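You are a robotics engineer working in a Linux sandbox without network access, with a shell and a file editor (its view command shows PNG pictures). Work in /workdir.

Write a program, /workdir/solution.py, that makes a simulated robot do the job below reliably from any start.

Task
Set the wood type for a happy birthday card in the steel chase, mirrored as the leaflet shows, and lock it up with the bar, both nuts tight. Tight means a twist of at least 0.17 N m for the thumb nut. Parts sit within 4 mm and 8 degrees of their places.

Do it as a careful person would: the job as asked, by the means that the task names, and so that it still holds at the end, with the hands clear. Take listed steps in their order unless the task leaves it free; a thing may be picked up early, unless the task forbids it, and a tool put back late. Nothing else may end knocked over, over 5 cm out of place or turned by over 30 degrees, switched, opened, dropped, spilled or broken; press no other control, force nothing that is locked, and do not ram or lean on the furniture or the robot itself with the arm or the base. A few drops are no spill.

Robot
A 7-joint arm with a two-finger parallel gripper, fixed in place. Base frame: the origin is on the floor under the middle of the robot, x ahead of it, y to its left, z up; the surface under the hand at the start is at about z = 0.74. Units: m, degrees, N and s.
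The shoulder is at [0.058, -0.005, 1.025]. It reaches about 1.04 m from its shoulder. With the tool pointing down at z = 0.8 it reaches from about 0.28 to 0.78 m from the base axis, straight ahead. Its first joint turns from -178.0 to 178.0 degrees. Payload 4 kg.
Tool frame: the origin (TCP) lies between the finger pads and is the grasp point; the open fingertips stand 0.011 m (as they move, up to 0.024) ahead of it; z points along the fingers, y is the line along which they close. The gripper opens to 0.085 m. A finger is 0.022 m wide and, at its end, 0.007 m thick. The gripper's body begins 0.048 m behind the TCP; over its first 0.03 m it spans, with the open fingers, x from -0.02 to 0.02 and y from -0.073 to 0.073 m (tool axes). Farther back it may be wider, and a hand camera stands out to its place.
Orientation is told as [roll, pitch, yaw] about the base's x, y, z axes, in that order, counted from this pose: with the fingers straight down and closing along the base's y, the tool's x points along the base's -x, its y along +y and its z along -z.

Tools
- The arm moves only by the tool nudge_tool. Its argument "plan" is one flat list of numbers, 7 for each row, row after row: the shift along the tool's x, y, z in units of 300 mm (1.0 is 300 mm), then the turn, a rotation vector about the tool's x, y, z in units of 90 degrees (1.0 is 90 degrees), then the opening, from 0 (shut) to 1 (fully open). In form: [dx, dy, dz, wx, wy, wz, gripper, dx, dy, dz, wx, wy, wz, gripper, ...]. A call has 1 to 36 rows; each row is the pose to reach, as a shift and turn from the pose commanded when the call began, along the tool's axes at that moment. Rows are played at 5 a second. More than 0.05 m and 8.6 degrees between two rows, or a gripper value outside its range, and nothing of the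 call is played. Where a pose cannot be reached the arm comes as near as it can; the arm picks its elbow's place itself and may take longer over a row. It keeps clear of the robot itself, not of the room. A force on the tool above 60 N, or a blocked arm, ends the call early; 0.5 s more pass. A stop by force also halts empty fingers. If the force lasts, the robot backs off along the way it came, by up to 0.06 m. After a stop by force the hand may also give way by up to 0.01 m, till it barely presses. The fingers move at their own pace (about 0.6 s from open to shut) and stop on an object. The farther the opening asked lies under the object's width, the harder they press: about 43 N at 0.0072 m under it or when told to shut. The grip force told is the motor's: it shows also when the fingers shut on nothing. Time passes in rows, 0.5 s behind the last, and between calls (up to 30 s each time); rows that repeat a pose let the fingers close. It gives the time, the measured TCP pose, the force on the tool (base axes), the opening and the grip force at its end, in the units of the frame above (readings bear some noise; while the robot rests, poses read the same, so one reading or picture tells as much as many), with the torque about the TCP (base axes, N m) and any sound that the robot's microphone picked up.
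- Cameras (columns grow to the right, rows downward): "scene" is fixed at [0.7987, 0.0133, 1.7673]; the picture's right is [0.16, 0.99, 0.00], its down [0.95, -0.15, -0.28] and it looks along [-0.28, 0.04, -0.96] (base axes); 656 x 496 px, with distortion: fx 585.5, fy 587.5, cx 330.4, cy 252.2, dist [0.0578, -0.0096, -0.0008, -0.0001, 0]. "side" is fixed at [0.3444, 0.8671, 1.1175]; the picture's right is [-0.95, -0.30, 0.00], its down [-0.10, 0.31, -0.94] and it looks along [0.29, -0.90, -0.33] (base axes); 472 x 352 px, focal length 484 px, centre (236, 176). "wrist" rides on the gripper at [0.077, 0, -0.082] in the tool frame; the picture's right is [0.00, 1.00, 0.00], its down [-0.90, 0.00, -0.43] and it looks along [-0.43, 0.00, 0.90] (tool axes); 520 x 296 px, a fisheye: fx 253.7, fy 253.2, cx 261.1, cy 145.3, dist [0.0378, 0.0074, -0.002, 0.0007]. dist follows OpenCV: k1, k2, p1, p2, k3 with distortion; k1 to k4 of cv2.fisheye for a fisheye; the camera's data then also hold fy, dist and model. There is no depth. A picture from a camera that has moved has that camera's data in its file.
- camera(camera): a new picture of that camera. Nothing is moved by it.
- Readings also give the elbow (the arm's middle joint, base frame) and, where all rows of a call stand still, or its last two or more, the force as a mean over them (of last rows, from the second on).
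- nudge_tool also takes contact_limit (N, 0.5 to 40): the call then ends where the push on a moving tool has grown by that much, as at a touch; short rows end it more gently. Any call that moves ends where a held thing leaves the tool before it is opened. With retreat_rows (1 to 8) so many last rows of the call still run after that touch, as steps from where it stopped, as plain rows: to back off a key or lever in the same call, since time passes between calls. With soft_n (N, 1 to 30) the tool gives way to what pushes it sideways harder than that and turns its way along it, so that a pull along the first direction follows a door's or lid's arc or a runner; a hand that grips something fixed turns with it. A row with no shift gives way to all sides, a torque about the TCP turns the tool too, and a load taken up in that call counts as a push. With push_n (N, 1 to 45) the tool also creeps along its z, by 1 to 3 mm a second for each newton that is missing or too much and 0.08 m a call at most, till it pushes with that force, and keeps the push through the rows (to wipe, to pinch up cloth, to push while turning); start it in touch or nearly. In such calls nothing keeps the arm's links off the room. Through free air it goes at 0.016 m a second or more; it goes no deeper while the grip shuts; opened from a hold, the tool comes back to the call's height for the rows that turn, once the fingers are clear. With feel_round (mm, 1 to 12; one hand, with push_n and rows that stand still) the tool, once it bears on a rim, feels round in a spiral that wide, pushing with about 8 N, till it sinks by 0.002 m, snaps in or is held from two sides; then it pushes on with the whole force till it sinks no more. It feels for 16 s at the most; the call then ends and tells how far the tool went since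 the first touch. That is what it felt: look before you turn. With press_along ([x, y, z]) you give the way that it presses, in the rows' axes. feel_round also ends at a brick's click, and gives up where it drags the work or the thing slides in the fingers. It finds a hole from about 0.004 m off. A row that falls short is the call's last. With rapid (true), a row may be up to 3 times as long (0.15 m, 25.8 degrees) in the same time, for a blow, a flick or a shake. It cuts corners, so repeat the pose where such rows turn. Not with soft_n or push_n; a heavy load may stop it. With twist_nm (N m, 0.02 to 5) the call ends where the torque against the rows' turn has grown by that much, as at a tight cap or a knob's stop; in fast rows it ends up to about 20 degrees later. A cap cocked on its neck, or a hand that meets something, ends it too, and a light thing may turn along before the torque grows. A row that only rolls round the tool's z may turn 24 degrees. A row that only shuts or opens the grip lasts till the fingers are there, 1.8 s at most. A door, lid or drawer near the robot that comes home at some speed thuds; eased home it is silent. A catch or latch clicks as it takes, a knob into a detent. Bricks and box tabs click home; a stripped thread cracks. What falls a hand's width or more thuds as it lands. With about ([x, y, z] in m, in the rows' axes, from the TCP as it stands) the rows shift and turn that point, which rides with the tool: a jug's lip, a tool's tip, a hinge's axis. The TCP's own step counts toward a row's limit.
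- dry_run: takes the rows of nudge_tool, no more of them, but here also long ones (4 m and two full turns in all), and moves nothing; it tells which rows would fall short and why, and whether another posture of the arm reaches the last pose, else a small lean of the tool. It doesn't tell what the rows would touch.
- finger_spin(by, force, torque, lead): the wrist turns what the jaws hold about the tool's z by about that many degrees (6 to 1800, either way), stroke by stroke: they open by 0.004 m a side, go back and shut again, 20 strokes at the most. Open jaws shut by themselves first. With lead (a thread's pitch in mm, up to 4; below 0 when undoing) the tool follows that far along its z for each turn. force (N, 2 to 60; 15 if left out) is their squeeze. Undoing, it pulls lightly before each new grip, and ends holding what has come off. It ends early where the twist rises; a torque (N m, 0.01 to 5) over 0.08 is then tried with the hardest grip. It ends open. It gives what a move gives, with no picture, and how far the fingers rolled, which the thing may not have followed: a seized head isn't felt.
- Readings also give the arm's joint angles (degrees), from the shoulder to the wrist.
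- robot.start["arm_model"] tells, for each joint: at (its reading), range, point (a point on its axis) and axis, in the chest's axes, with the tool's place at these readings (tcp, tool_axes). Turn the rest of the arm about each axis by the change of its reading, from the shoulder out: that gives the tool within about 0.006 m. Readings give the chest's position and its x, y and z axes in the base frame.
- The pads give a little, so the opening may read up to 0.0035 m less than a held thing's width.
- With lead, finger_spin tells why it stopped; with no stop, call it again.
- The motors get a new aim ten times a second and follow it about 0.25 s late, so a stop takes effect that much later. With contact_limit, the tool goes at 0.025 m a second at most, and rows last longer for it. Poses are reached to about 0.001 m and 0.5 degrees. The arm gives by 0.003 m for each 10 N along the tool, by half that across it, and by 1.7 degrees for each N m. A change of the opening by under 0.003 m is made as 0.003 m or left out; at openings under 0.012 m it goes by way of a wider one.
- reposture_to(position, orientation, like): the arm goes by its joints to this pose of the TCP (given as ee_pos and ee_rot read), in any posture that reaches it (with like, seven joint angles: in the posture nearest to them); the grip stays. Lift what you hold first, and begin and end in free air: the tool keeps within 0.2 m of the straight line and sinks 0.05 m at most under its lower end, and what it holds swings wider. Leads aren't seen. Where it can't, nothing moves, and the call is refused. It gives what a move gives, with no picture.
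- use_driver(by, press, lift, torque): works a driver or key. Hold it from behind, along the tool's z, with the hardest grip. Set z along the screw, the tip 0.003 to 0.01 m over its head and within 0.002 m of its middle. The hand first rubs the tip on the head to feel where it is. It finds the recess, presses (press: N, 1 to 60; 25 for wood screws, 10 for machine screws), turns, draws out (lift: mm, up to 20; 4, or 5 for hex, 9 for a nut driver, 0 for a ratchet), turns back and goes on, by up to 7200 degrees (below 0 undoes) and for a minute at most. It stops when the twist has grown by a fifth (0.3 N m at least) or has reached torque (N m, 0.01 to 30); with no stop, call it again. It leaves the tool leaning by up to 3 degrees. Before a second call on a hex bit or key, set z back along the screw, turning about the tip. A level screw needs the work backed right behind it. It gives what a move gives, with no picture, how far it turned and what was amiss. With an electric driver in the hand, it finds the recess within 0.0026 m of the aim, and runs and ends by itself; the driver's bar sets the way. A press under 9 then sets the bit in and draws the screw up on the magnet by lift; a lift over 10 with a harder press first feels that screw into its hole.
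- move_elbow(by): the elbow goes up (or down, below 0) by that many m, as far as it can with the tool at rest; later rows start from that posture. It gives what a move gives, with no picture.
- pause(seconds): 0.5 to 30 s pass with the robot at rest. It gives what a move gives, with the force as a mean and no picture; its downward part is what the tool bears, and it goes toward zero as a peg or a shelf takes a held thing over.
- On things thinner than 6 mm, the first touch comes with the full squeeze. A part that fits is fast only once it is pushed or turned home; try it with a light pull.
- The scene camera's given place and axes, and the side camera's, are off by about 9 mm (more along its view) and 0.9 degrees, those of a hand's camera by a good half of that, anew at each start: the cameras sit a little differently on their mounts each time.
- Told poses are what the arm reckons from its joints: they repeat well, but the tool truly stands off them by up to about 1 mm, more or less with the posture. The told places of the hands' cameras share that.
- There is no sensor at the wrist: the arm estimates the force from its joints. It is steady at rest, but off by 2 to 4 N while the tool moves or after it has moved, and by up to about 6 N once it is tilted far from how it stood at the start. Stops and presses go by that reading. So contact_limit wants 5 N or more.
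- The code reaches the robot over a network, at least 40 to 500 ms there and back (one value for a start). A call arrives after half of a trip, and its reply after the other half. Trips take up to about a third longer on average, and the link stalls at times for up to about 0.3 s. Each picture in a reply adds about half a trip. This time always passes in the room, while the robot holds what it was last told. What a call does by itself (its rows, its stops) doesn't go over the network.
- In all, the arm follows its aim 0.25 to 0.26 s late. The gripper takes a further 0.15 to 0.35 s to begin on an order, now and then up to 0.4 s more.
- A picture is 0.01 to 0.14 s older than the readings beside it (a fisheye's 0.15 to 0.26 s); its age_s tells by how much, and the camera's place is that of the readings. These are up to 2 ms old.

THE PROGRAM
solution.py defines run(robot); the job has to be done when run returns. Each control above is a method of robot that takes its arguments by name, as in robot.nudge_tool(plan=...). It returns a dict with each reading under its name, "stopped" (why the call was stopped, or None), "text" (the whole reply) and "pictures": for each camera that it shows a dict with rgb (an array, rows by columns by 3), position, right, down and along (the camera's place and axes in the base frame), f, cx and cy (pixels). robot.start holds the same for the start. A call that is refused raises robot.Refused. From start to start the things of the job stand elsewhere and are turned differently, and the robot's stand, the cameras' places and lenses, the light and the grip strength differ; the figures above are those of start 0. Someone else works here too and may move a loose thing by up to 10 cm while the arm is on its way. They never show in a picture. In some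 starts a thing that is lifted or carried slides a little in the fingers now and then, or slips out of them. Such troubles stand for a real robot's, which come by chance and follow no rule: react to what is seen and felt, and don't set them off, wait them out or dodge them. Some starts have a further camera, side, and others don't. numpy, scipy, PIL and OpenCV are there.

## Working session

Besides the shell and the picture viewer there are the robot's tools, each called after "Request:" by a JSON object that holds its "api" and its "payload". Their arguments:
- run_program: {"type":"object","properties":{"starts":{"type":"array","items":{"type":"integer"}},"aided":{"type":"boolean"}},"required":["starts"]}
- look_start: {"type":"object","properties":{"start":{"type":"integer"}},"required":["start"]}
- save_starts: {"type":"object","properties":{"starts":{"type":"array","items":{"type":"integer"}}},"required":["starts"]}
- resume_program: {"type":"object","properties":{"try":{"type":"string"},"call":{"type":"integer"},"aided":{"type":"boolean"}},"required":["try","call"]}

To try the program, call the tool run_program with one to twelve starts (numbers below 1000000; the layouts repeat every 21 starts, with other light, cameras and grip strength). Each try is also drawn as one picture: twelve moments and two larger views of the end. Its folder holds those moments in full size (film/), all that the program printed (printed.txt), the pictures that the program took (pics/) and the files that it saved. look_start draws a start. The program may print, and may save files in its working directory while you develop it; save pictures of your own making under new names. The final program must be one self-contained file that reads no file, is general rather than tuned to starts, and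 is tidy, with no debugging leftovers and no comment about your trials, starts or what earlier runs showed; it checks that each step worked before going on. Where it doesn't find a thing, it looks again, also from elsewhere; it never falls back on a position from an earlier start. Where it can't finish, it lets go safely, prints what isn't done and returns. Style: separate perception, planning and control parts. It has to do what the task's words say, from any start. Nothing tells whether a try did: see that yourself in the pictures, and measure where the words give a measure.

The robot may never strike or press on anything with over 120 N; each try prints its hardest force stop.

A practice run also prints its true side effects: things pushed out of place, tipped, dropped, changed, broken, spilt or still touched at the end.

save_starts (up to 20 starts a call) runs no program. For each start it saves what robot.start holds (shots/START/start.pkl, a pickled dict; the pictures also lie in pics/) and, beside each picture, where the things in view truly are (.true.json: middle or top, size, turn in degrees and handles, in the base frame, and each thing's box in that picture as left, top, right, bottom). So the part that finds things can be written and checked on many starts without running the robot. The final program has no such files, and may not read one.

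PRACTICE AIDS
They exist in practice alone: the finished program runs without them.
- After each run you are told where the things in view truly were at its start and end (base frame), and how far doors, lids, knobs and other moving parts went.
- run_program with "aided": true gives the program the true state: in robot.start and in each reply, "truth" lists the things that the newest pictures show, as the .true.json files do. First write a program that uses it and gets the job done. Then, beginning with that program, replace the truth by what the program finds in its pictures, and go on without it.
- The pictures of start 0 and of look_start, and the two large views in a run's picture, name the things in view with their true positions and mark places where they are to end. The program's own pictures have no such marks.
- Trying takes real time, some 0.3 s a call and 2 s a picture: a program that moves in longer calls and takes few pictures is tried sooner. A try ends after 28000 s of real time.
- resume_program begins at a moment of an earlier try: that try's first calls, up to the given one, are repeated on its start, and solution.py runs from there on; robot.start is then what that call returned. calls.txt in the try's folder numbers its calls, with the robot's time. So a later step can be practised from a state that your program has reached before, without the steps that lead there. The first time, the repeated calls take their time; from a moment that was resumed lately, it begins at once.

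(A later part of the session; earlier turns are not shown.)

Request:
{"api": "run_program", "payload": {"starts": [30004,30005,30006,30007,30008,30009,30010,30011,30012,30013,30014,30015], "aided": false}}

```text
start 30004: the program ran to its end; ended at 1152 s after 632 calls; force stops 0; side effects: none; picture: runs/047_start30004/film.png
truly, at the start (base frame, m): type chase middle [0.524, -0.051, 0.751], turned 161.0 degrees; daisy block middle [0.655, 0.242, 0.757], turned -159.0 degrees; letter h block middle [0.59, 0.123, 0.757], turned -89.0 degrees; letter a block middle [0.65, 0.175, 0.757], turned -92.0 degrees; letter p block middle [0.59, 0.227, 0.757], turned -93.0 degrees; letter p block middle [0.7, -0.452, 0.757], turned -3.0 degrees; letter y block middle [0.648, 0.109, 0.757], turned 148.0 degrees; daisy block middle [0.659, -0.338, 0.757], turned -102.0 degrees; letter b block middle [0.578, -0.427, 0.757], turned -104.0 degrees; letter i block middle [0.729, 0.124, 0.757], turned 164.0 degrees; letter r block middle [0.587, -0.331, 0.757], turned -122.0 degrees; letter t block middle [0.71, 0.175, 0.757], turned -93.0 degrees; letter h block middle [0.648, -0.389, 0.757], turned -100.0 degrees; letter d block middle [0.59, 0.175, 0.757], turned -91.0 degrees; letter a block middle [0.589, -0.376, 0.757], turned -99.0 degrees; letter y block middle [0.718, -0.351, 0.757], turned -103.0 degrees
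truly, at the end (base frame, m): type chase middle [0.525, -0.051, 0.751], turned 161.0 degrees; daisy block middle [0.578, -0.106, 0.758], turned 161.0 degrees; letter h block middle [0.538, -0.035, 0.758], turned 161.0 degrees; letter a block middle [0.494, -0.076, 0.758], turned 161.0 degrees; letter p block middle [0.514, -0.084, 0.758], turned 161.0 degrees; letter p block middle [0.535, -0.09, 0.758], turned 161.0 degrees; letter y block middle [0.555, -0.097, 0.758], turned 161.0 degrees; daisy block middle [0.45, -0.061, 0.758], turned -19.0 degrees; letter b block middle [0.464, -0.01, 0.758], turned 161.0 degrees; letter i block middle [0.481, -0.016, 0.758], turned 161.0 degrees; letter r block middle [0.497, -0.021, 0.758], turned 161.0 degrees; letter t block middle [0.518, -0.028, 0.758], turned 161.0 degrees; letter h block middle [0.474, -0.069, 0.758], turned -19.0 degrees; letter d block middle [0.558, -0.042, 0.758], turned 161.0 degrees; letter a block middle [0.579, -0.049, 0.758], turned 161.0 degrees; letter y block middle [0.599, -0.056, 0.758], turned 161.0 degrees
The type is set and locked up, and both nuts are tight.

start 30005: the program ran to its end; ended at 1872 s after 934 calls; force stops 0; side effects: none; picture: runs/047_start30005/film.png
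truly, at the start (base frame, m): type chase middle [0.528, 0.01, 0.751], turned -94.0 degrees; daisy block middle [0.6, 0.327, 0.757], turned -87.0 degrees; letter h block middle [0.54, 0.223, 0.757], turned -89.0 degrees; letter a block middle [0.6, 0.275, 0.757], turned -92.0 degrees; letter p block middle [0.525, 0.319, 0.757], turned -11.0 degrees; letter p block middle [0.6, -0.327, 0.757], turned -93.0 degrees; letter y block middle [0.589, 0.205, 0.757], turned -63.0 degrees; daisy block middle [0.6, -0.223, 0.757], turned -90.0 degrees; letter b block middle [0.54, -0.327, 0.757], turned -92.0 degrees; letter i block middle [0.66, 0.223, 0.757], turned -91.0 degrees; letter r block middle [0.662, -0.34, 0.757], turned -24.0 degrees; letter t block middle [0.66, 0.275, 0.757], turned -93.0 degrees; letter h block middle [0.6, -0.275, 0.757], turned -88.0 degrees; letter d block middle [0.54, 0.275, 0.757], turned -91.0 degrees; letter a block middle [0.54, -0.275, 0.757], turned -87.0 degrees; letter y block middle [0.66, -0.223, 0.757], turned -91.0 degrees
truly, at the end (base frame, m): type chase middle [0.528, 0.01, 0.751], turned -94.0 degrees; daisy block middle [0.567, 0.076, 0.758], turned -94.0 degrees; letter h block middle [0.558, -0.035, 0.758], turned 86.0 degrees; letter a block middle [0.56, -0.013, 0.758], turned -94.0 degrees; letter p block middle [0.562, 0.008, 0.758], turned -94.0 degrees; letter p block middle [0.563, 0.03, 0.758], turned -94.0 degrees; letter y block middle [0.514, 0.083, 0.758], turned -94.0 degrees; daisy block middle [0.556, -0.059, 0.758], turned -94.0 degrees; letter b block middle [0.504, -0.059, 0.758], turned -95.0 degrees; letter i block middle [0.504, -0.042, 0.758], turned -94.0 degrees; letter r block middle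 [0.505, -0.024, 0.758], turned -94.0 degrees; letter t block middle [0.507, -0.003, 0.758], turned -94.0 degrees; letter h block middle [0.509, 0.019, 0.758], turned -94.0 degrees; letter d block middle [0.51, 0.04, 0.758], turned -94.0 degrees; letter a block middle [0.513, 0.061, 0.758], turned -94.0 degrees; letter y block middle [0.565, 0.051, 0.758], turned -94.0 degrees
The type is set and locked up, and both nuts are tight.

start 30006: the program ran to its end; ended at 1144 s after 687 calls; force stops 0; side effects: none; picture: runs/047_start30006/film.png
truly, at the start (base frame, m): type chase middle [0.708, -0.056, 0.751], turned 82.0 degrees; daisy block middle [0.65, -0.377, 0.757], turned 93.0 degrees; letter h block middle [0.71, -0.273, 0.757], turned 91.0 degrees; letter a block middle [0.65, -0.325, 0.757], turned 88.0 degrees; letter p block middle [0.71, -0.377, 0.757], turned 87.0 degrees; letter p block middle [0.632, 0.278, 0.757], turned 95.0 degrees; letter y block middle [0.65, -0.273, 0.757], turned 90.0 degrees; daisy block middle [0.647, 0.175, 0.757], turned 98.0 degrees; letter b block middle [0.691, 0.286, 0.757], turned 96.0 degrees; letter i block middle [0.59, -0.273, 0.757], turned 89.0 degrees; letter r block middle [0.652, 0.214, 0.757], turned -79.0 degrees; letter t block middle [0.59, -0.325, 0.757], turned 87.0 degrees; letter h block middle [0.555, 0.272, 0.757], turned -143.0 degrees; letter d block middle [0.71, -0.325, 0.757], turned 89.0 degrees; letter a block middle [0.699, 0.235, 0.757], turned 101.0 degrees; letter y block middle [0.571, 0.152, 0.757], turned -7.0 degrees
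truly, at the end (base frame, m): type chase middle [0.708, -0.057, 0.751], turned 82.0 degrees; daisy block middle [0.665, -0.12, 0.758], turned -98.0 degrees; letter h block middle [0.681, -0.01, 0.758], turned -98.0 degrees; letter a block middle [0.72, -0.109, 0.758], turned 82.0 degrees; letter p block middle [0.672, -0.074, 0.758], turned 82.0 degrees; letter p block middle [0.675, -0.053, 0.758], turned 82.0 degrees; letter y block middle [0.669, -0.096, 0.758], turned 82.0 degrees; daisy block middle [0.684, 0.015, 0.758], turned 82.0 degrees; letter b block middle [0.737, 0.012, 0.758], turned 82.0 degrees; letter i block middle [0.734, -0.007, 0.758], turned -98.0 degrees; letter r block middle [0.732, -0.024, 0.758], turned 82.0 degrees; letter t block middle [0.729, -0.045, 0.758], turned 82.0 degrees; letter h block middle [0.726, -0.067, 0.758], turned -98.0 degrees; letter d block middle [0.723, -0.088, 0.758], turned 82.0 degrees; letter a block middle [0.678, -0.032, 0.758], turned 82.0 degrees; letter y block middle [0.717, -0.13, 0.758], turned 82.0 degrees
The type is set and locked up, and both nuts are tight.

start 30007: the program ran to its end; ended at 1210 s after 690 calls; force stops 0; side effects: none; picture: runs/047_start30007/film.png
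truly, at the start (base frame, m): type chase middle [0.494, 0.058, 0.751], turned 76.0 degrees; daisy block middle [0.6, 0.377, 0.757], turned -87.0 degrees; letter h block middle [0.54, 0.273, 0.757], turned -89.0 degrees; letter a block middle [0.6, 0.325, 0.757], turned -92.0 degrees; letter p block middle [0.54, 0.377, 0.757], turned -93.0 degrees; letter p block middle [0.676, -0.277, 0.757], turned 149.0 degrees; letter y block middle [0.6, 0.273, 0.757], turned -90.0 degrees; daisy block middle [0.6, -0.173, 0.757], turned -90.0 degrees; letter b block middle [0.54, -0.277, 0.757], turned -92.0 degrees; letter i block middle [0.66, 0.273, 0.757], turned -91.0 degrees; letter r block middle [0.54, -0.173, 0.757], turned -89.0 degrees; letter t block middle [0.656, 0.314, 0.757], turned 158.0 degrees; letter h block middle [0.601, -0.283, 0.757], turned 83.0 degrees; letter d block middle [0.54, 0.325, 0.757], turned -91.0 degrees; letter a block middle [0.54, -0.225, 0.757], turned -87.0 degrees; letter y block middle [0.66, -0.173, 0.757], turned -91.0 degrees
truly, at the end (base frame, m): type chase middle [0.494, 0.058, 0.751], turned 76.0 degrees; daisy block middle [0.445, -0.001, 0.758], turned -104.0 degrees; letter h block middle [0.471, 0.107, 0.758], turned 76.0 degrees; letter a block middle [0.466, 0.086, 0.758], turned 76.0 degrees; letter p block middle [0.456, 0.044, 0.758], turned 76.0 degrees; letter p block middle [0.461, 0.065, 0.758], turned 76.0 degrees; letter y block middle [0.451, 0.023, 0.758], turned 76.0 degrees; daisy block middle [0.477, 0.131, 0.758], turned -104.0 degrees; letter b block middle [0.529, 0.122, 0.758], turned 76.0 degrees; letter i block middle [0.524, 0.104, 0.758], turned 76.0 degrees; letter r block middle [0.52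, 0.088, 0.758], turned 76.0 degrees; letter t block middle [0.515, 0.067, 0.758], turned 76.0 degrees; letter h block middle [0.51, 0.046, 0.758], turned -104.0 degrees; letter d block middle [0.505, 0.025, 0.758], turned 76.0 degrees; letter a block middle [0.5, 0.004, 0.758], turned 76.0 degrees; letter y block middle [0.495, -0.017, 0.758], turned 76.0 degrees
The type is set and locked up, and both nuts are tight.

start 30008: the program ran to its end; ended at 1125 s after 756 calls; force stops 0; side effects: none; picture: runs/047_start30008/film.png
truly, at the start (base frame, m): type chase middle [0.591, 0.052, 0.751], turned -89.0 degrees; daisy block middle [0.65, 0.377, 0.757], turned -87.0 degrees; letter h block middle [0.576, 0.266, 0.757], turned 44.0 degrees; letter a block middle [0.65, 0.325, 0.757], turned -92.0 degrees; letter p block middle [0.59, 0.377, 0.757], turned -93.0 degrees; letter p block middle [0.65, -0.277, 0.757], turned -93.0 degrees; letter y block middle [0.65, 0.273, 0.757], turned -90.0 degrees; daisy block middle [0.65, -0.173, 0.757], turned -90.0 degrees; letter b block middle [0.729, -0.272, 0.757], turned -7.0 degrees; letter i block middle [0.71, 0.273, 0.757], turned -91.0 degrees; letter r block middle [0.59, -0.173, 0.757], turned -89.0 degrees; letter t block middle [0.71, 0.325, 0.757], turned -93.0 degrees; letter h block middle [0.65, -0.225, 0.757], turned -88.0 degrees; letter d block middle [0.59, 0.325, 0.757], turned -91.0 degrees; letter a block middle [0.586, -0.247, 0.757], turned -88.0 degrees; letter y block middle [0.705, -0.101, 0.752], turned 80.0 degrees
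truly, at the end (base frame, m): type chase middle [0.591, 0.052, 0.751], turned -89.0 degrees; daisy block middle [0.624, 0.122, 0.758], turned 91.0 degrees; letter h block middle [0.572, 0.06, 0.758], turned -89.0 degrees; letter a block middle [0.625, 0.032, 0.758], turned -89.0 degrees; letter p block middle [0.625, 0.054, 0.758], turned -89.0 degrees; letter p block middle [0.625, 0.075, 0.758], turned -89.0 degrees; letter y block middle [0.624, 0.097, 0.758], turned -89.0 degrees; daisy block middle [0.626, -0.014, 0.758], turned 91.0 degrees; letter b block middle [0.573, -0.019, 0.758], turned -89.0 degrees; letter i block middle [0.573, -0.001, 0.758], turned -89.0 degrees; letter r block middle [0.573, 0.017, 0.758], turned -89.0 degrees; letter t block middle [0.572, 0.038, 0.758], turned -89.0 degrees; letter h block middle [0.626, 0.011, 0.758], turned -89.0 degrees; letter d block middle [0.572, 0.081, 0.758], turned -89.0 degrees; letter a block middle [0.571, 0.103, 0.758], turned -89.0 degrees; letter y block middle [0.571, 0.124, 0.758], turned -89.0 degrees
The type is set and locked up, and both nuts are tight.

start 30009: the program ran to its end; ended at 1171 s after 691 calls; force stops 0; side effects: none; picture: runs/047_start30009/film.png
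truly, at the start (base frame, m): type chase middle [0.574, 0.042, 0.751], turned -90.0 degrees; daisy block middle [0.65, 0.377, 0.757], turned -87.0 degrees; letter h block middle [0.59, 0.273, 0.757], turned -89.0 degrees; letter a block middle [0.65, 0.325, 0.757], turned -92.0 degrees; letter p block middle [0.579, 0.389, 0.757], turned 142.0 degrees; letter p block middle [0.641, -0.285, 0.757], turned -97.0 degrees; letter y block middle [0.65, 0.273, 0.757], turned -90.0 degrees; daisy block middle [0.648, -0.181, 0.757], turned -94.0 degrees; letter b block middle [0.581, -0.28, 0.757], turned -96.0 degrees; letter i block middle [0.728, 0.275, 0.757], turned 169.0 degrees; letter r block middle [0.588, -0.163, 0.757], turned -151.0 degrees; letter t block middle [0.71, 0.325, 0.757], turned -93.0 degrees; letter h block middle [0.644, -0.233, 0.757], turned -92.0 degrees; letter d block middle [0.59, 0.325, 0.757], turned -91.0 degrees; letter a block middle [0.716, -0.293, 0.757], turned -19.0 degrees; letter y block middle [0.744, -0.117, 0.752], turned -106.0 degrees
truly, at the end (base frame, m): type chase middle [0.576, 0.043, 0.751], turned -91.0 degrees; daisy block middle [0.61, 0.111, 0.758], turned 89.0 degrees; letter h block middle [0.609, 0.0, 0.758], turned -91.0 degrees; letter a block middle [0.557, 0.094, 0.758], turned -91.0 degrees; letter p block middle [0.609, 0.043, 0.758], turned -91.0 degrees; letter p block middle [0.61, 0.065, 0.758], turned -91.0 degrees; letter y block middle [0.61, 0.086, 0.758], turned -91.0 degrees; daisy block middle [0.608, -0.025, 0.758], turned 89.0 degrees; letter b block middle [0.556, -0.027, 0.758], turned -91.0 degrees; letter i block middle [0.556, -0.01, 0.758], turned 89.0 degrees; letter r block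 middle [0.556, 0.008, 0.758], turned -91.0 degrees; letter t block middle [0.557, 0.029, 0.758], turned -91.0 degrees; letter h block middle [0.557, 0.051, 0.758], turned -91.0 degrees; letter d block middle [0.557, 0.072, 0.758], turned -91.0 degrees; letter a block middle [0.609, 0.022, 0.758], turned -91.0 degrees; letter y block middle [0.558, 0.115, 0.758], turned -91.0 degrees
The type is set and locked up, and both nuts are tight.

start 30010: the program ran to its end; ended at 1139 s after 593 calls; force stops 0; side effects: none; picture: runs/047_start30010/film.png
truly, at the start (base frame, m): type chase middle [0.526, 0.078, 0.751], turned -93.0 degrees; daisy block middle [0.6, 0.427, 0.757], turned -87.0 degrees; letter h block middle [0.54, 0.323, 0.757], turned -89.0 degrees; letter a block middle [0.6, 0.375, 0.757], turned -92.0 degrees; letter p block middle [0.54, 0.427, 0.757], turned -93.0 degrees; letter p block middle [0.6, -0.227, 0.757], turned -93.0 degrees; letter y block middle [0.6, 0.323, 0.757], turned -90.0 degrees; daisy block middle [0.6, -0.123, 0.757], turned -90.0 degrees; letter b block middle [0.654, -0.233, 0.757], turned -59.0 degrees; letter i block middle [0.647, 0.323, 0.757], turned -164.0 degrees; letter r block middle [0.54, -0.123, 0.757], turned -89.0 degrees; letter t block middle [0.66, 0.375, 0.757], turned -93.0 degrees; letter h block middle [0.6, -0.175, 0.757], turned -88.0 degrees; letter d block middle [0.54, 0.375, 0.757], turned -91.0 degrees; letter a block middle [0.535, -0.236, 0.757], turned 27.0 degrees; letter y block middle [0.66, -0.123, 0.757], turned -91.0 degrees
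truly, at the end (base frame, m): type chase middle [0.526, 0.078, 0.751], turned -93.0 degrees; daisy block middle [0.563, 0.145, 0.758], turned 87.0 degrees; letter h block middle [0.557, 0.034, 0.758], turned -93.0 degrees; letter a block middle [0.558, 0.055, 0.758], turned -93.0 degrees; letter p block middle [0.56, 0.098, 0.758], turned -93.0 degrees; letter p block middle [0.559, 0.077, 0.758], turned -93.0 degrees; letter y block middle [0.562, 0.12, 0.758], turned -93.0 degrees; daisy block middle [0.556, 0.009, 0.758], turned 88.0 degrees; letter b block middle [0.503, 0.008, 0.758], turned -93.0 degrees; letter i block middle [0.504, 0.026, 0.758], turned 87.0 degrees; letter r block middle [0.505, 0.043, 0.758], turned -93.0 degrees; letter t block middle [0.506, 0.065, 0.758], turned -93.0 degrees; letter h block middle [0.507, 0.086, 0.758], turned -93.0 degrees; letter d block middle [0.508, 0.108, 0.758], turned -93.0 degrees; letter a block middle [0.509, 0.129, 0.758], turned -93.0 degrees; letter y block middle [0.51, 0.15, 0.758], turned -93.0 degrees
The type is set and locked up, and both nuts are tight.

start 30011: the program ran to its end; ended at 1057 s after 582 calls; force stops 0; side effects: none; picture: runs/047_start30011/film.png
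truly, at the start (base frame, m): type chase middle [0.529, -0.02, 0.751], turned -94.0 degrees; daisy block middle [0.6, 0.327, 0.757], turned -87.0 degrees; letter h block middle [0.54, 0.223, 0.757], turned -89.0 degrees; letter a block middle [0.6, 0.275, 0.757], turned -92.0 degrees; letter p block middle [0.54, 0.327, 0.757], turned -93.0 degrees; letter p block middle [0.599, -0.305, 0.757], turned -18.0 degrees; letter y block middle [0.6, 0.223, 0.757], turned -90.0 degrees; daisy block middle [0.6, -0.223, 0.757], turned -90.0 degrees; letter b block middle [0.534, -0.335, 0.757], turned 6.0 degrees; letter i block middle [0.66, 0.223, 0.757], turned -91.0 degrees; letter r block middle [0.543, -0.207, 0.757], turned -91.0 degrees; letter t block middle [0.675, 0.26, 0.757], turned -106.0 degrees; letter h block middle [0.65, -0.338, 0.757], turned -38.0 degrees; letter d block middle [0.54, 0.275, 0.757], turned -91.0 degrees; letter a block middle [0.523, -0.276, 0.757], turned 90.0 degrees; letter y block middle [0.712, -0.173, 0.752], turned 76.0 degrees
truly, at the end (base frame, m): type chase middle [0.529, -0.02, 0.751], turned -94.0 degrees; daisy block middle [0.567, 0.047, 0.758], turned 86.0 degrees; letter h block middle [0.56, -0.064, 0.758], turned -94.0 degrees; letter a block middle [0.561, -0.042, 0.758], turned -94.0 degrees; letter p block middle [0.564, 0.001, 0.758], turned -94.0 degrees; letter p block middle [0.563, -0.021, 0.758], turned -94.0 degrees; letter y block middle [0.514, 0.053, 0.758], turned -94.0 degrees; daisy block middle [0.558, -0.088, 0.758], turned 86.0 degrees; letter b block middle [0.506, -0.088, 0.758], turned -94.0 degrees; letter i block middle [0.506, -0.071, 0.758], turned -94.0 degrees; letter r block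 middle [0.507, -0.054, 0.758], turned -94.0 degrees; letter t block middle [0.509, -0.032, 0.758], turned -94.0 degrees; letter h block middle [0.51, -0.011, 0.758], turned -94.0 degrees; letter d block middle [0.512, 0.011, 0.758], turned -94.0 degrees; letter a block middle [0.513, 0.032, 0.758], turned -94.0 degrees; letter y block middle [0.565, 0.022, 0.758], turned -94.0 degrees
The type is set and locked up, and both nuts are tight.

start 30012: the program ran to its end; ended at 1527 s after 797 calls; force stops 0; side effects: none; picture: runs/047_start30012/film.png
truly, at the start (base frame, m): type chase middle [0.592, -0.04, 0.751], turned -92.0 degrees; daisy block middle [0.65, 0.277, 0.757], turned -87.0 degrees; letter h block middle [0.59, 0.173, 0.757], turned -89.0 degrees; letter a block middle [0.65, 0.225, 0.757], turned -92.0 degrees; letter p block middle [0.59, 0.277, 0.757], turned -93.0 degrees; letter p block middle [0.647, -0.391, 0.757], turned 17.0 degrees; letter y block middle [0.641, 0.181, 0.757], turned -138.0 degrees; daisy block middle [0.65, -0.273, 0.757], turned -90.0 degrees; letter b block middle [0.59, -0.377, 0.757], turned -92.0 degrees; letter i block middle [0.71, 0.173, 0.757], turned -91.0 degrees; letter r block middle [0.57, -0.258, 0.757], turned 168.0 degrees; letter t block middle [0.71, 0.225, 0.757], turned -93.0 degrees; letter h block middle [0.65, -0.325, 0.757], turned -88.0 degrees; letter d block middle [0.59, 0.225, 0.757], turned -91.0 degrees; letter a block middle [0.578, -0.333, 0.757], turned 170.0 degrees; letter y block middle [0.71, -0.273, 0.757], turned -91.0 degrees
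truly, at the end (base frame, m): type chase middle [0.594, -0.04, 0.751], turned -92.0 degrees; daisy block middle [0.63, 0.028, 0.758], turned -92.0 degrees; letter h block middle [0.626, -0.083, 0.758], turned -92.0 degrees; letter a block middle [0.577, 0.011, 0.758], turned -92.0 degrees; letter p block middle [0.628, -0.04, 0.758], turned -92.0 degrees; letter p block middle [0.628, -0.019, 0.758], turned -92.0 degrees; letter y block middle [0.63, 0.003, 0.758], turned -92.0 degrees; daisy block middle [0.625, -0.109, 0.758], turned 88.0 degrees; letter b block middle [0.573, -0.11, 0.758], turned -93.0 degrees; letter i block middle [0.573, -0.092, 0.758], turned -92.0 degrees; letter r block middle [0.574, -0.075, 0.758], turned -92.0 degrees; letter t block middle [0.574, -0.053, 0.758], turned -92.0 degrees; letter h block middle [0.575, -0.032, 0.758], turned -92.0 degrees; letter d block middle [0.576, -0.01, 0.758], turned -92.0 degrees; letter a block middle [0.627, -0.062, 0.758], turned -92.0 degrees; letter y block middle [0.578, 0.033, 0.758], turned -92.0 degrees
The type is set and locked up, and both nuts are tight.

start 30013: the program ran to its end; ended at 1004 s after 567 calls; force stops 0; side effects: none; picture: runs/047_start30013/film.png
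truly, at the start (base frame, m): type chase middle [0.475, -0.11, 0.751], turned -49.0 degrees; daisy block middle [0.6, 0.227, 0.757], turned -87.0 degrees; letter h block middle [0.54, 0.123, 0.757], turned -89.0 degrees; letter a block middle [0.6, 0.175, 0.757], turned -92.0 degrees; letter p block middle [0.54, 0.227, 0.757], turned -93.0 degrees; letter p block middle [0.6, -0.427, 0.757], turned -93.0 degrees; letter y block middle [0.6, 0.123, 0.757], turned -90.0 degrees; daisy block middle [0.531, -0.386, 0.757], turned -87.0 degrees; letter b block middle [0.54, -0.427, 0.757], turned -92.0 degrees; letter i block middle [0.685, 0.107, 0.757], turned 173.0 degrees; letter r block middle [0.55, -0.31, 0.757], turned -104.0 degrees; letter t block middle [0.66, 0.175, 0.757], turned -93.0 degrees; letter h block middle [0.59, -0.37, 0.757], turned 11.0 degrees; letter d block middle [0.54, 0.175, 0.757], turned -91.0 degrees; letter a block middle [0.653, -0.438, 0.757], turned -169.0 degrees; letter y block middle [0.621, -0.312, 0.757], turned -2.0 degrees
truly, at the end (base frame, m): type chase middle [0.475, -0.11, 0.751], turned -49.0 degrees; daisy block middle [0.456, -0.036, 0.758], turned -49.0 degrees; letter h block middle [0.528, -0.12, 0.758], turned -49.0 degrees; letter a block middle [0.514, -0.104, 0.758], turned -49.0 degrees; letter p block middle [0.5, -0.088, 0.758], turned -49.0 degrees; letter p block middle [0.486, -0.071, 0.758], turned -49.0 degrees; letter y block middle [0.472, -0.055, 0.758], turned -49.0 degrees; daisy block middle [0.545, -0.14, 0.758], turned -49.0 degrees; letter b block middle [0.506, -0.176, 0.758], turned -49.0 degrees; letter i block middle [0.495, -0.163, 0.758], turned 131.0 degrees; letter r block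 middle [0.484, -0.15, 0.758], turned -49.0 degrees; letter t block middle [0.47, -0.134, 0.758], turned -49.0 degrees; letter h block middle [0.456, -0.117, 0.758], turned 131.0 degrees; letter d block middle [0.442, -0.101, 0.758], turned -49.0 degrees; letter a block middle [0.428, -0.085, 0.758], turned -49.0 degrees; letter y block middle [0.414, -0.068, 0.758], turned -49.0 degrees
The type is set and locked up, and both nuts are tight.

start 30014: the program ran to its end; ended at 982 s after 560 calls; force stops 0; side effects: none; picture: runs/047_start30014/film.png
truly, at the start (base frame, m): type chase middle [0.585, 0.16, 0.751], turned -103.0 degrees; daisy block middle [0.65, 0.477, 0.757], turned -87.0 degrees; letter h block middle [0.59, 0.373, 0.757], turned -89.0 degrees; letter a block middle [0.65, 0.425, 0.757], turned -92.0 degrees; letter p block middle [0.59, 0.477, 0.757], turned -93.0 degrees; letter p block middle [0.641, -0.206, 0.757], turned -91.0 degrees; letter y block middle [0.642, 0.36, 0.757], turned -122.0 degrees; daisy block middle [0.638, -0.102, 0.757], turned -88.0 degrees; letter b block middle [0.715, -0.212, 0.757], turned -112.0 degrees; letter i block middle [0.721, 0.359, 0.757], turned 99.0 degrees; letter r block middle [0.594, -0.225, 0.757], turned 176.0 degrees; letter t block middle [0.71, 0.425, 0.757], turned -93.0 degrees; letter h block middle [0.651, -0.152, 0.757], turned -174.0 degrees; letter d block middle [0.574, 0.425, 0.757], turned -142.0 degrees; letter a block middle [0.589, -0.145, 0.757], turned 108.0 degrees; letter y block middle [0.698, -0.101, 0.757], turned -89.0 degrees
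truly, at the end (base frame, m): type chase middle [0.585, 0.16, 0.751], turned -103.0 degrees; daisy block middle [0.633, 0.219, 0.758], turned -103.0 degrees; letter h block middle [0.568, 0.171, 0.758], turned -103.0 degrees; letter a block middle [0.613, 0.132, 0.758], turned -103.0 degrees; letter p block middle [0.623, 0.174, 0.758], turned -103.0 degrees; letter p block middle [0.618, 0.153, 0.758], turned -103.0 degrees; letter y block middle [0.628, 0.195, 0.758], turned -103.0 degrees; daisy block middle [0.603, 0.087, 0.758], turned 77.0 degrees; letter b block middle [0.551, 0.095, 0.758], turned -102.0 degrees; letter i block middle [0.555, 0.112, 0.758], turned 77.0 degrees; letter r block middle [0.558, 0.129, 0.758], turned -103.0 degrees; letter t block middle [0.563, 0.15, 0.758], turned -103.0 degrees; letter h block middle [0.608, 0.111, 0.758], turned 77.0 degrees; letter d block middle [0.573, 0.192, 0.758], turned -103.0 degrees; letter a block middle [0.577, 0.213, 0.758], turned -103.0 degrees; letter y block middle [0.582, 0.234, 0.758], turned -103.0 degrees
The type is set and locked up, and both nuts are tight.

start 30015: the program ran to its end; ended at 1182 s after 631 calls; force stops 0; side effects: none; picture: runs/047_start30015/film.png
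truly, at the start (base frame, m): type chase middle [0.528, 0.002, 0.751], turned -90.0 degrees; daisy block middle [0.6, 0.327, 0.757], turned -87.0 degrees; letter h block middle [0.554, 0.209, 0.757], turned -24.0 degrees; letter a block middle [0.6, 0.275, 0.757], turned -92.0 degrees; letter p block middle [0.54, 0.327, 0.757], turned -93.0 degrees; letter p block middle [0.665, -0.339, 0.757], turned -30.0 degrees; letter y block middle [0.6, 0.223, 0.757], turned -90.0 degrees; daisy block middle [0.602, -0.225, 0.757], turned -93.0 degrees; letter b block middle [0.554, -0.336, 0.757], turned -146.0 degrees; letter i block middle [0.668, 0.209, 0.757], turned 23.0 degrees; letter r block middle [0.542, -0.222, 0.757], turned -92.0 degrees; letter t block middle [0.66, 0.275, 0.757], turned -93.0 degrees; letter h block middle [0.6, -0.277, 0.757], turned -91.0 degrees; letter d block middle [0.54, 0.275, 0.757], turned -91.0 degrees; letter a block middle [0.54, -0.274, 0.757], turned -90.0 degrees; letter y block middle [0.662, -0.228, 0.757], turned -94.0 degrees
truly, at the end (base frame, m): type chase middle [0.53, 0.002, 0.751], turned -90.0 degrees; daisy block middle [0.564, 0.07, 0.758], turned 90.0 degrees; letter h block middle [0.563, -0.04, 0.758], turned -90.0 degrees; letter a block middle [0.563, -0.019, 0.758], turned -90.0 degrees; letter p block middle [0.563, 0.024, 0.758], turned -90.0 degrees; letter p block middle [0.563, 0.003, 0.758], turned -90.0 degrees; letter y block middle [0.511, 0.074, 0.758], turned -90.0 degrees; daisy block middle [0.563, -0.066, 0.758], turned 90.0 degrees; letter b block middle [0.51, -0.068, 0.758], turned -90.0 degrees; letter i block middle [0.51, -0.051, 0.758], turned -90.0 degrees; letter r block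 middle [0.51, -0.034, 0.758], turned -90.0 degrees; letter t block middle [0.51, -0.012, 0.758], turned -90.0 degrees; letter h block middle [0.51, 0.009, 0.758], turned -90.0 degrees; letter d block middle [0.51, 0.031, 0.758], turned -90.0 degrees; letter a block middle [0.511, 0.052, 0.758], turned -90.0 degrees; letter y block middle [0.563, 0.046, 0.758], turned -90.0 degrees
The type is set and locked up, and both nuts are tight.
```

```bash
cd /workdir; md5sum solution.py; ls runs | tail -14; ls runs/047_start30004 runs/047_start30004/film; tail -25 runs/047_start30004/calls.txt | cut -c1-260; cat tmp/pm.py
```

```text
e4cb8ab78f04a389ef60e7bde4b1cc9b  solution.py
046_start136
046_start138
047_start30004
047_start30005
047_start30006
047_start30007
047_start30008
047_start30009
047_start30010
047_start30011
047_start30012
047_start30013
047_start30014
047_start30015
runs/047_start30004:
calls.txt
film
film.png
pics
printed.txt
solution.py

runs/047_start30004/film:
00_0s.png
01_43s.png
02_74s.png
03_151s.png
04_187s.png
05_275s.png
06_362s.png
07_504s.png
08_623s.png
09_854s.png
10_1000s.png
11_1152s.png
608 1118.1 s nudge_tool
609 1119.0 s nudge_tool
610 1120.0 s nudge_tool
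611 1120.9 s nudge_tool
612 1121.9 s nudge_tool
613 1122.8 s nudge_tool
614 1123.8 s nudge_tool
615 1124.7 s nudge_tool
616 1125.9 s nudge_tool
617 1127.4 s nudge_tool
618 1129.1 s nudge_tool
619 1130.0 s nudge_tool
620 1131.5 s nudge_tool
621 1132.8 s nudge_tool
622 1134.3 s nudge_tool
623 1136.7 s nudge_tool
624 1139.9 s move_elbow
625 1140.1 s camera
626 1142.2 s nudge_tool
627 1142.4 s camera
628 1144.4 s nudge_tool
629 1144.7 s camera
630 1149.2 s nudge_tool
631 1150.5 s nudge_tool
632 1151.9 s nudge_tool
import cv2,numpy as np,glob,re,sys
d='/workdir/runs/%s/'%sys.argv[1]
fs=sorted(glob.glob(d+'pics/*_wrist.png'),key=lambda f:int(re.findall(r'(\d+)_wrist',f)[0]))
calls=[0]+[int(l.split()[0]) for l in open(d+'calls.txt') if 'camera' in l]
want=[int(a) for a in sys.argv[2:]]
ims=[]
for c in want:
    k=int(np.argmin(abs(np.array(calls)-c))); im=cv2.imread(fs[k]); cv2.putText(im,str(calls[k]),(5,20),0,0.7,(0,255,255),2); ims.append(im)
ims+=[ims[0]*0]*(-len(ims)%3)
cv2.imwrite('/workdir/tmp/a.png',np.vstack([np.hstack(ims[i:i+3]) for i in range(0,len(ims),3)]))
```

View /workdir/runs/047_start30005/film.png

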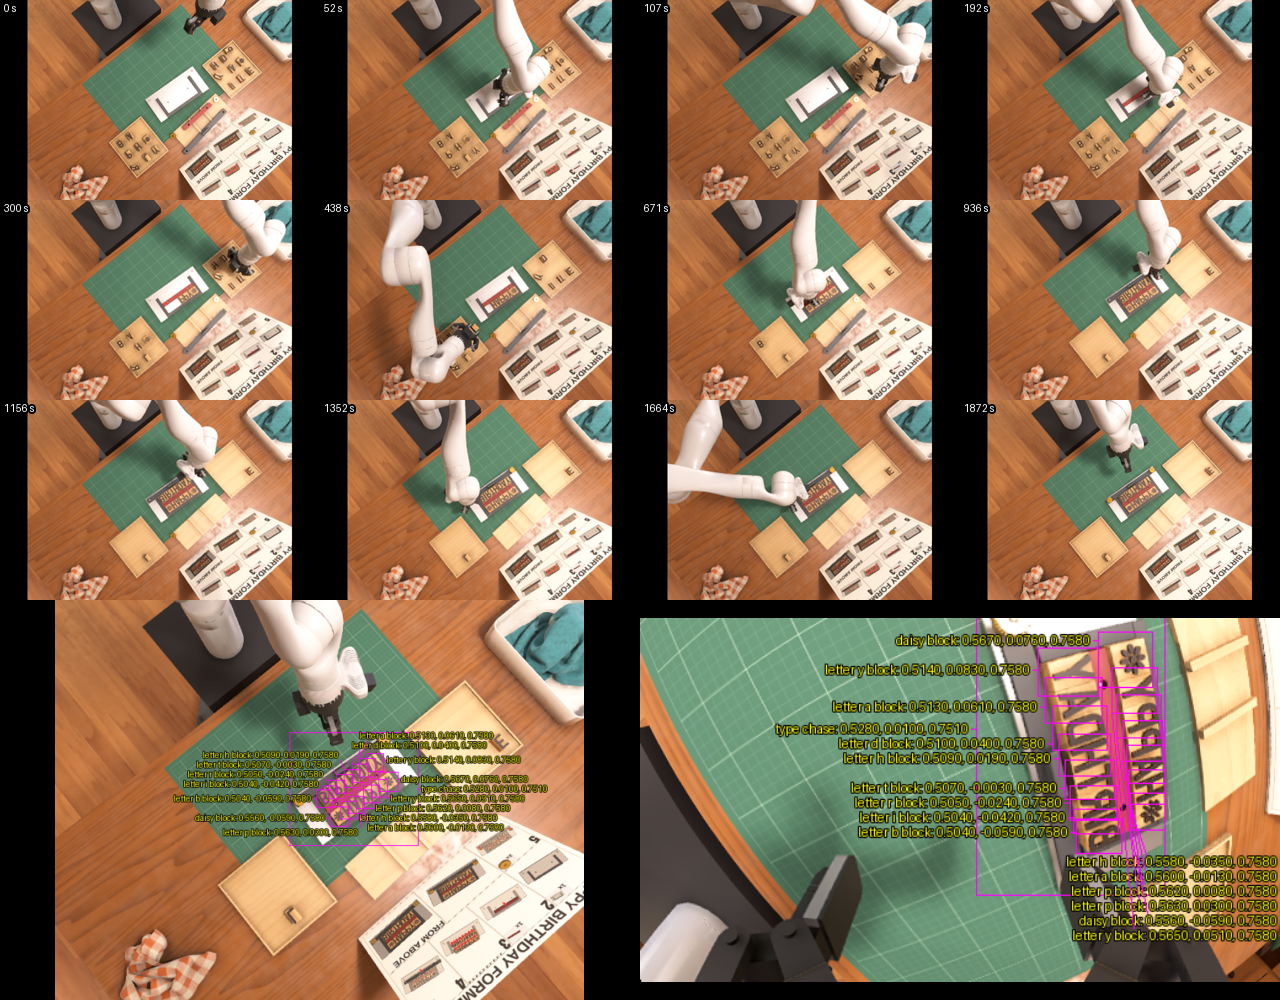

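```bash
cd /workdir; cat runs/047_start30004/printed.txt | head; ls runs/047_start30004/pics | tail -8
cat > tmp/ends.py <<'E'
import cv2,numpy as np,glob,re,sys
ds=sorted(glob.glob('/workdir/runs/%s_start*'%sys.argv[1]))
for part in range(0,len(ds),4):
    rows=[]
    for d in ds[part:part+4]:
        fs=sorted(glob.glob(d+'/pics/*_wrist.png'),key=lambda f:int(re.findall(r'(\d+)_wrist',f)[0]))[-3:]
        ims=[cv2.imread(f) for f in fs]
        cv2.putText(ims[0],d[-5:],(5,290),0,0.7,(0,255,255),2)
        rows.append(np.hstack(ims))
    cv2.imwrite('/workdir/tmp/ends%d.png'%(part//4),np.vstack(rows))
E
python tmp/ends.py 047; ls runs/047_start30004/pics/*.json | tail -3; ls runs/047_start30004/pics | grep -c true
```

```text
The type is set and locked up, and both nuts are tight.
645_wrist.json
645_wrist.png
676_wrist.json
676_wrist.png
678_wrist.json
678_wrist.png
680_wrist.json
680_wrist.png
runs/047_start30004/pics/676_wrist.json
runs/047_start30004/pics/678_wrist.json
runs/047_start30004/pics/680_wrist.json
0
```

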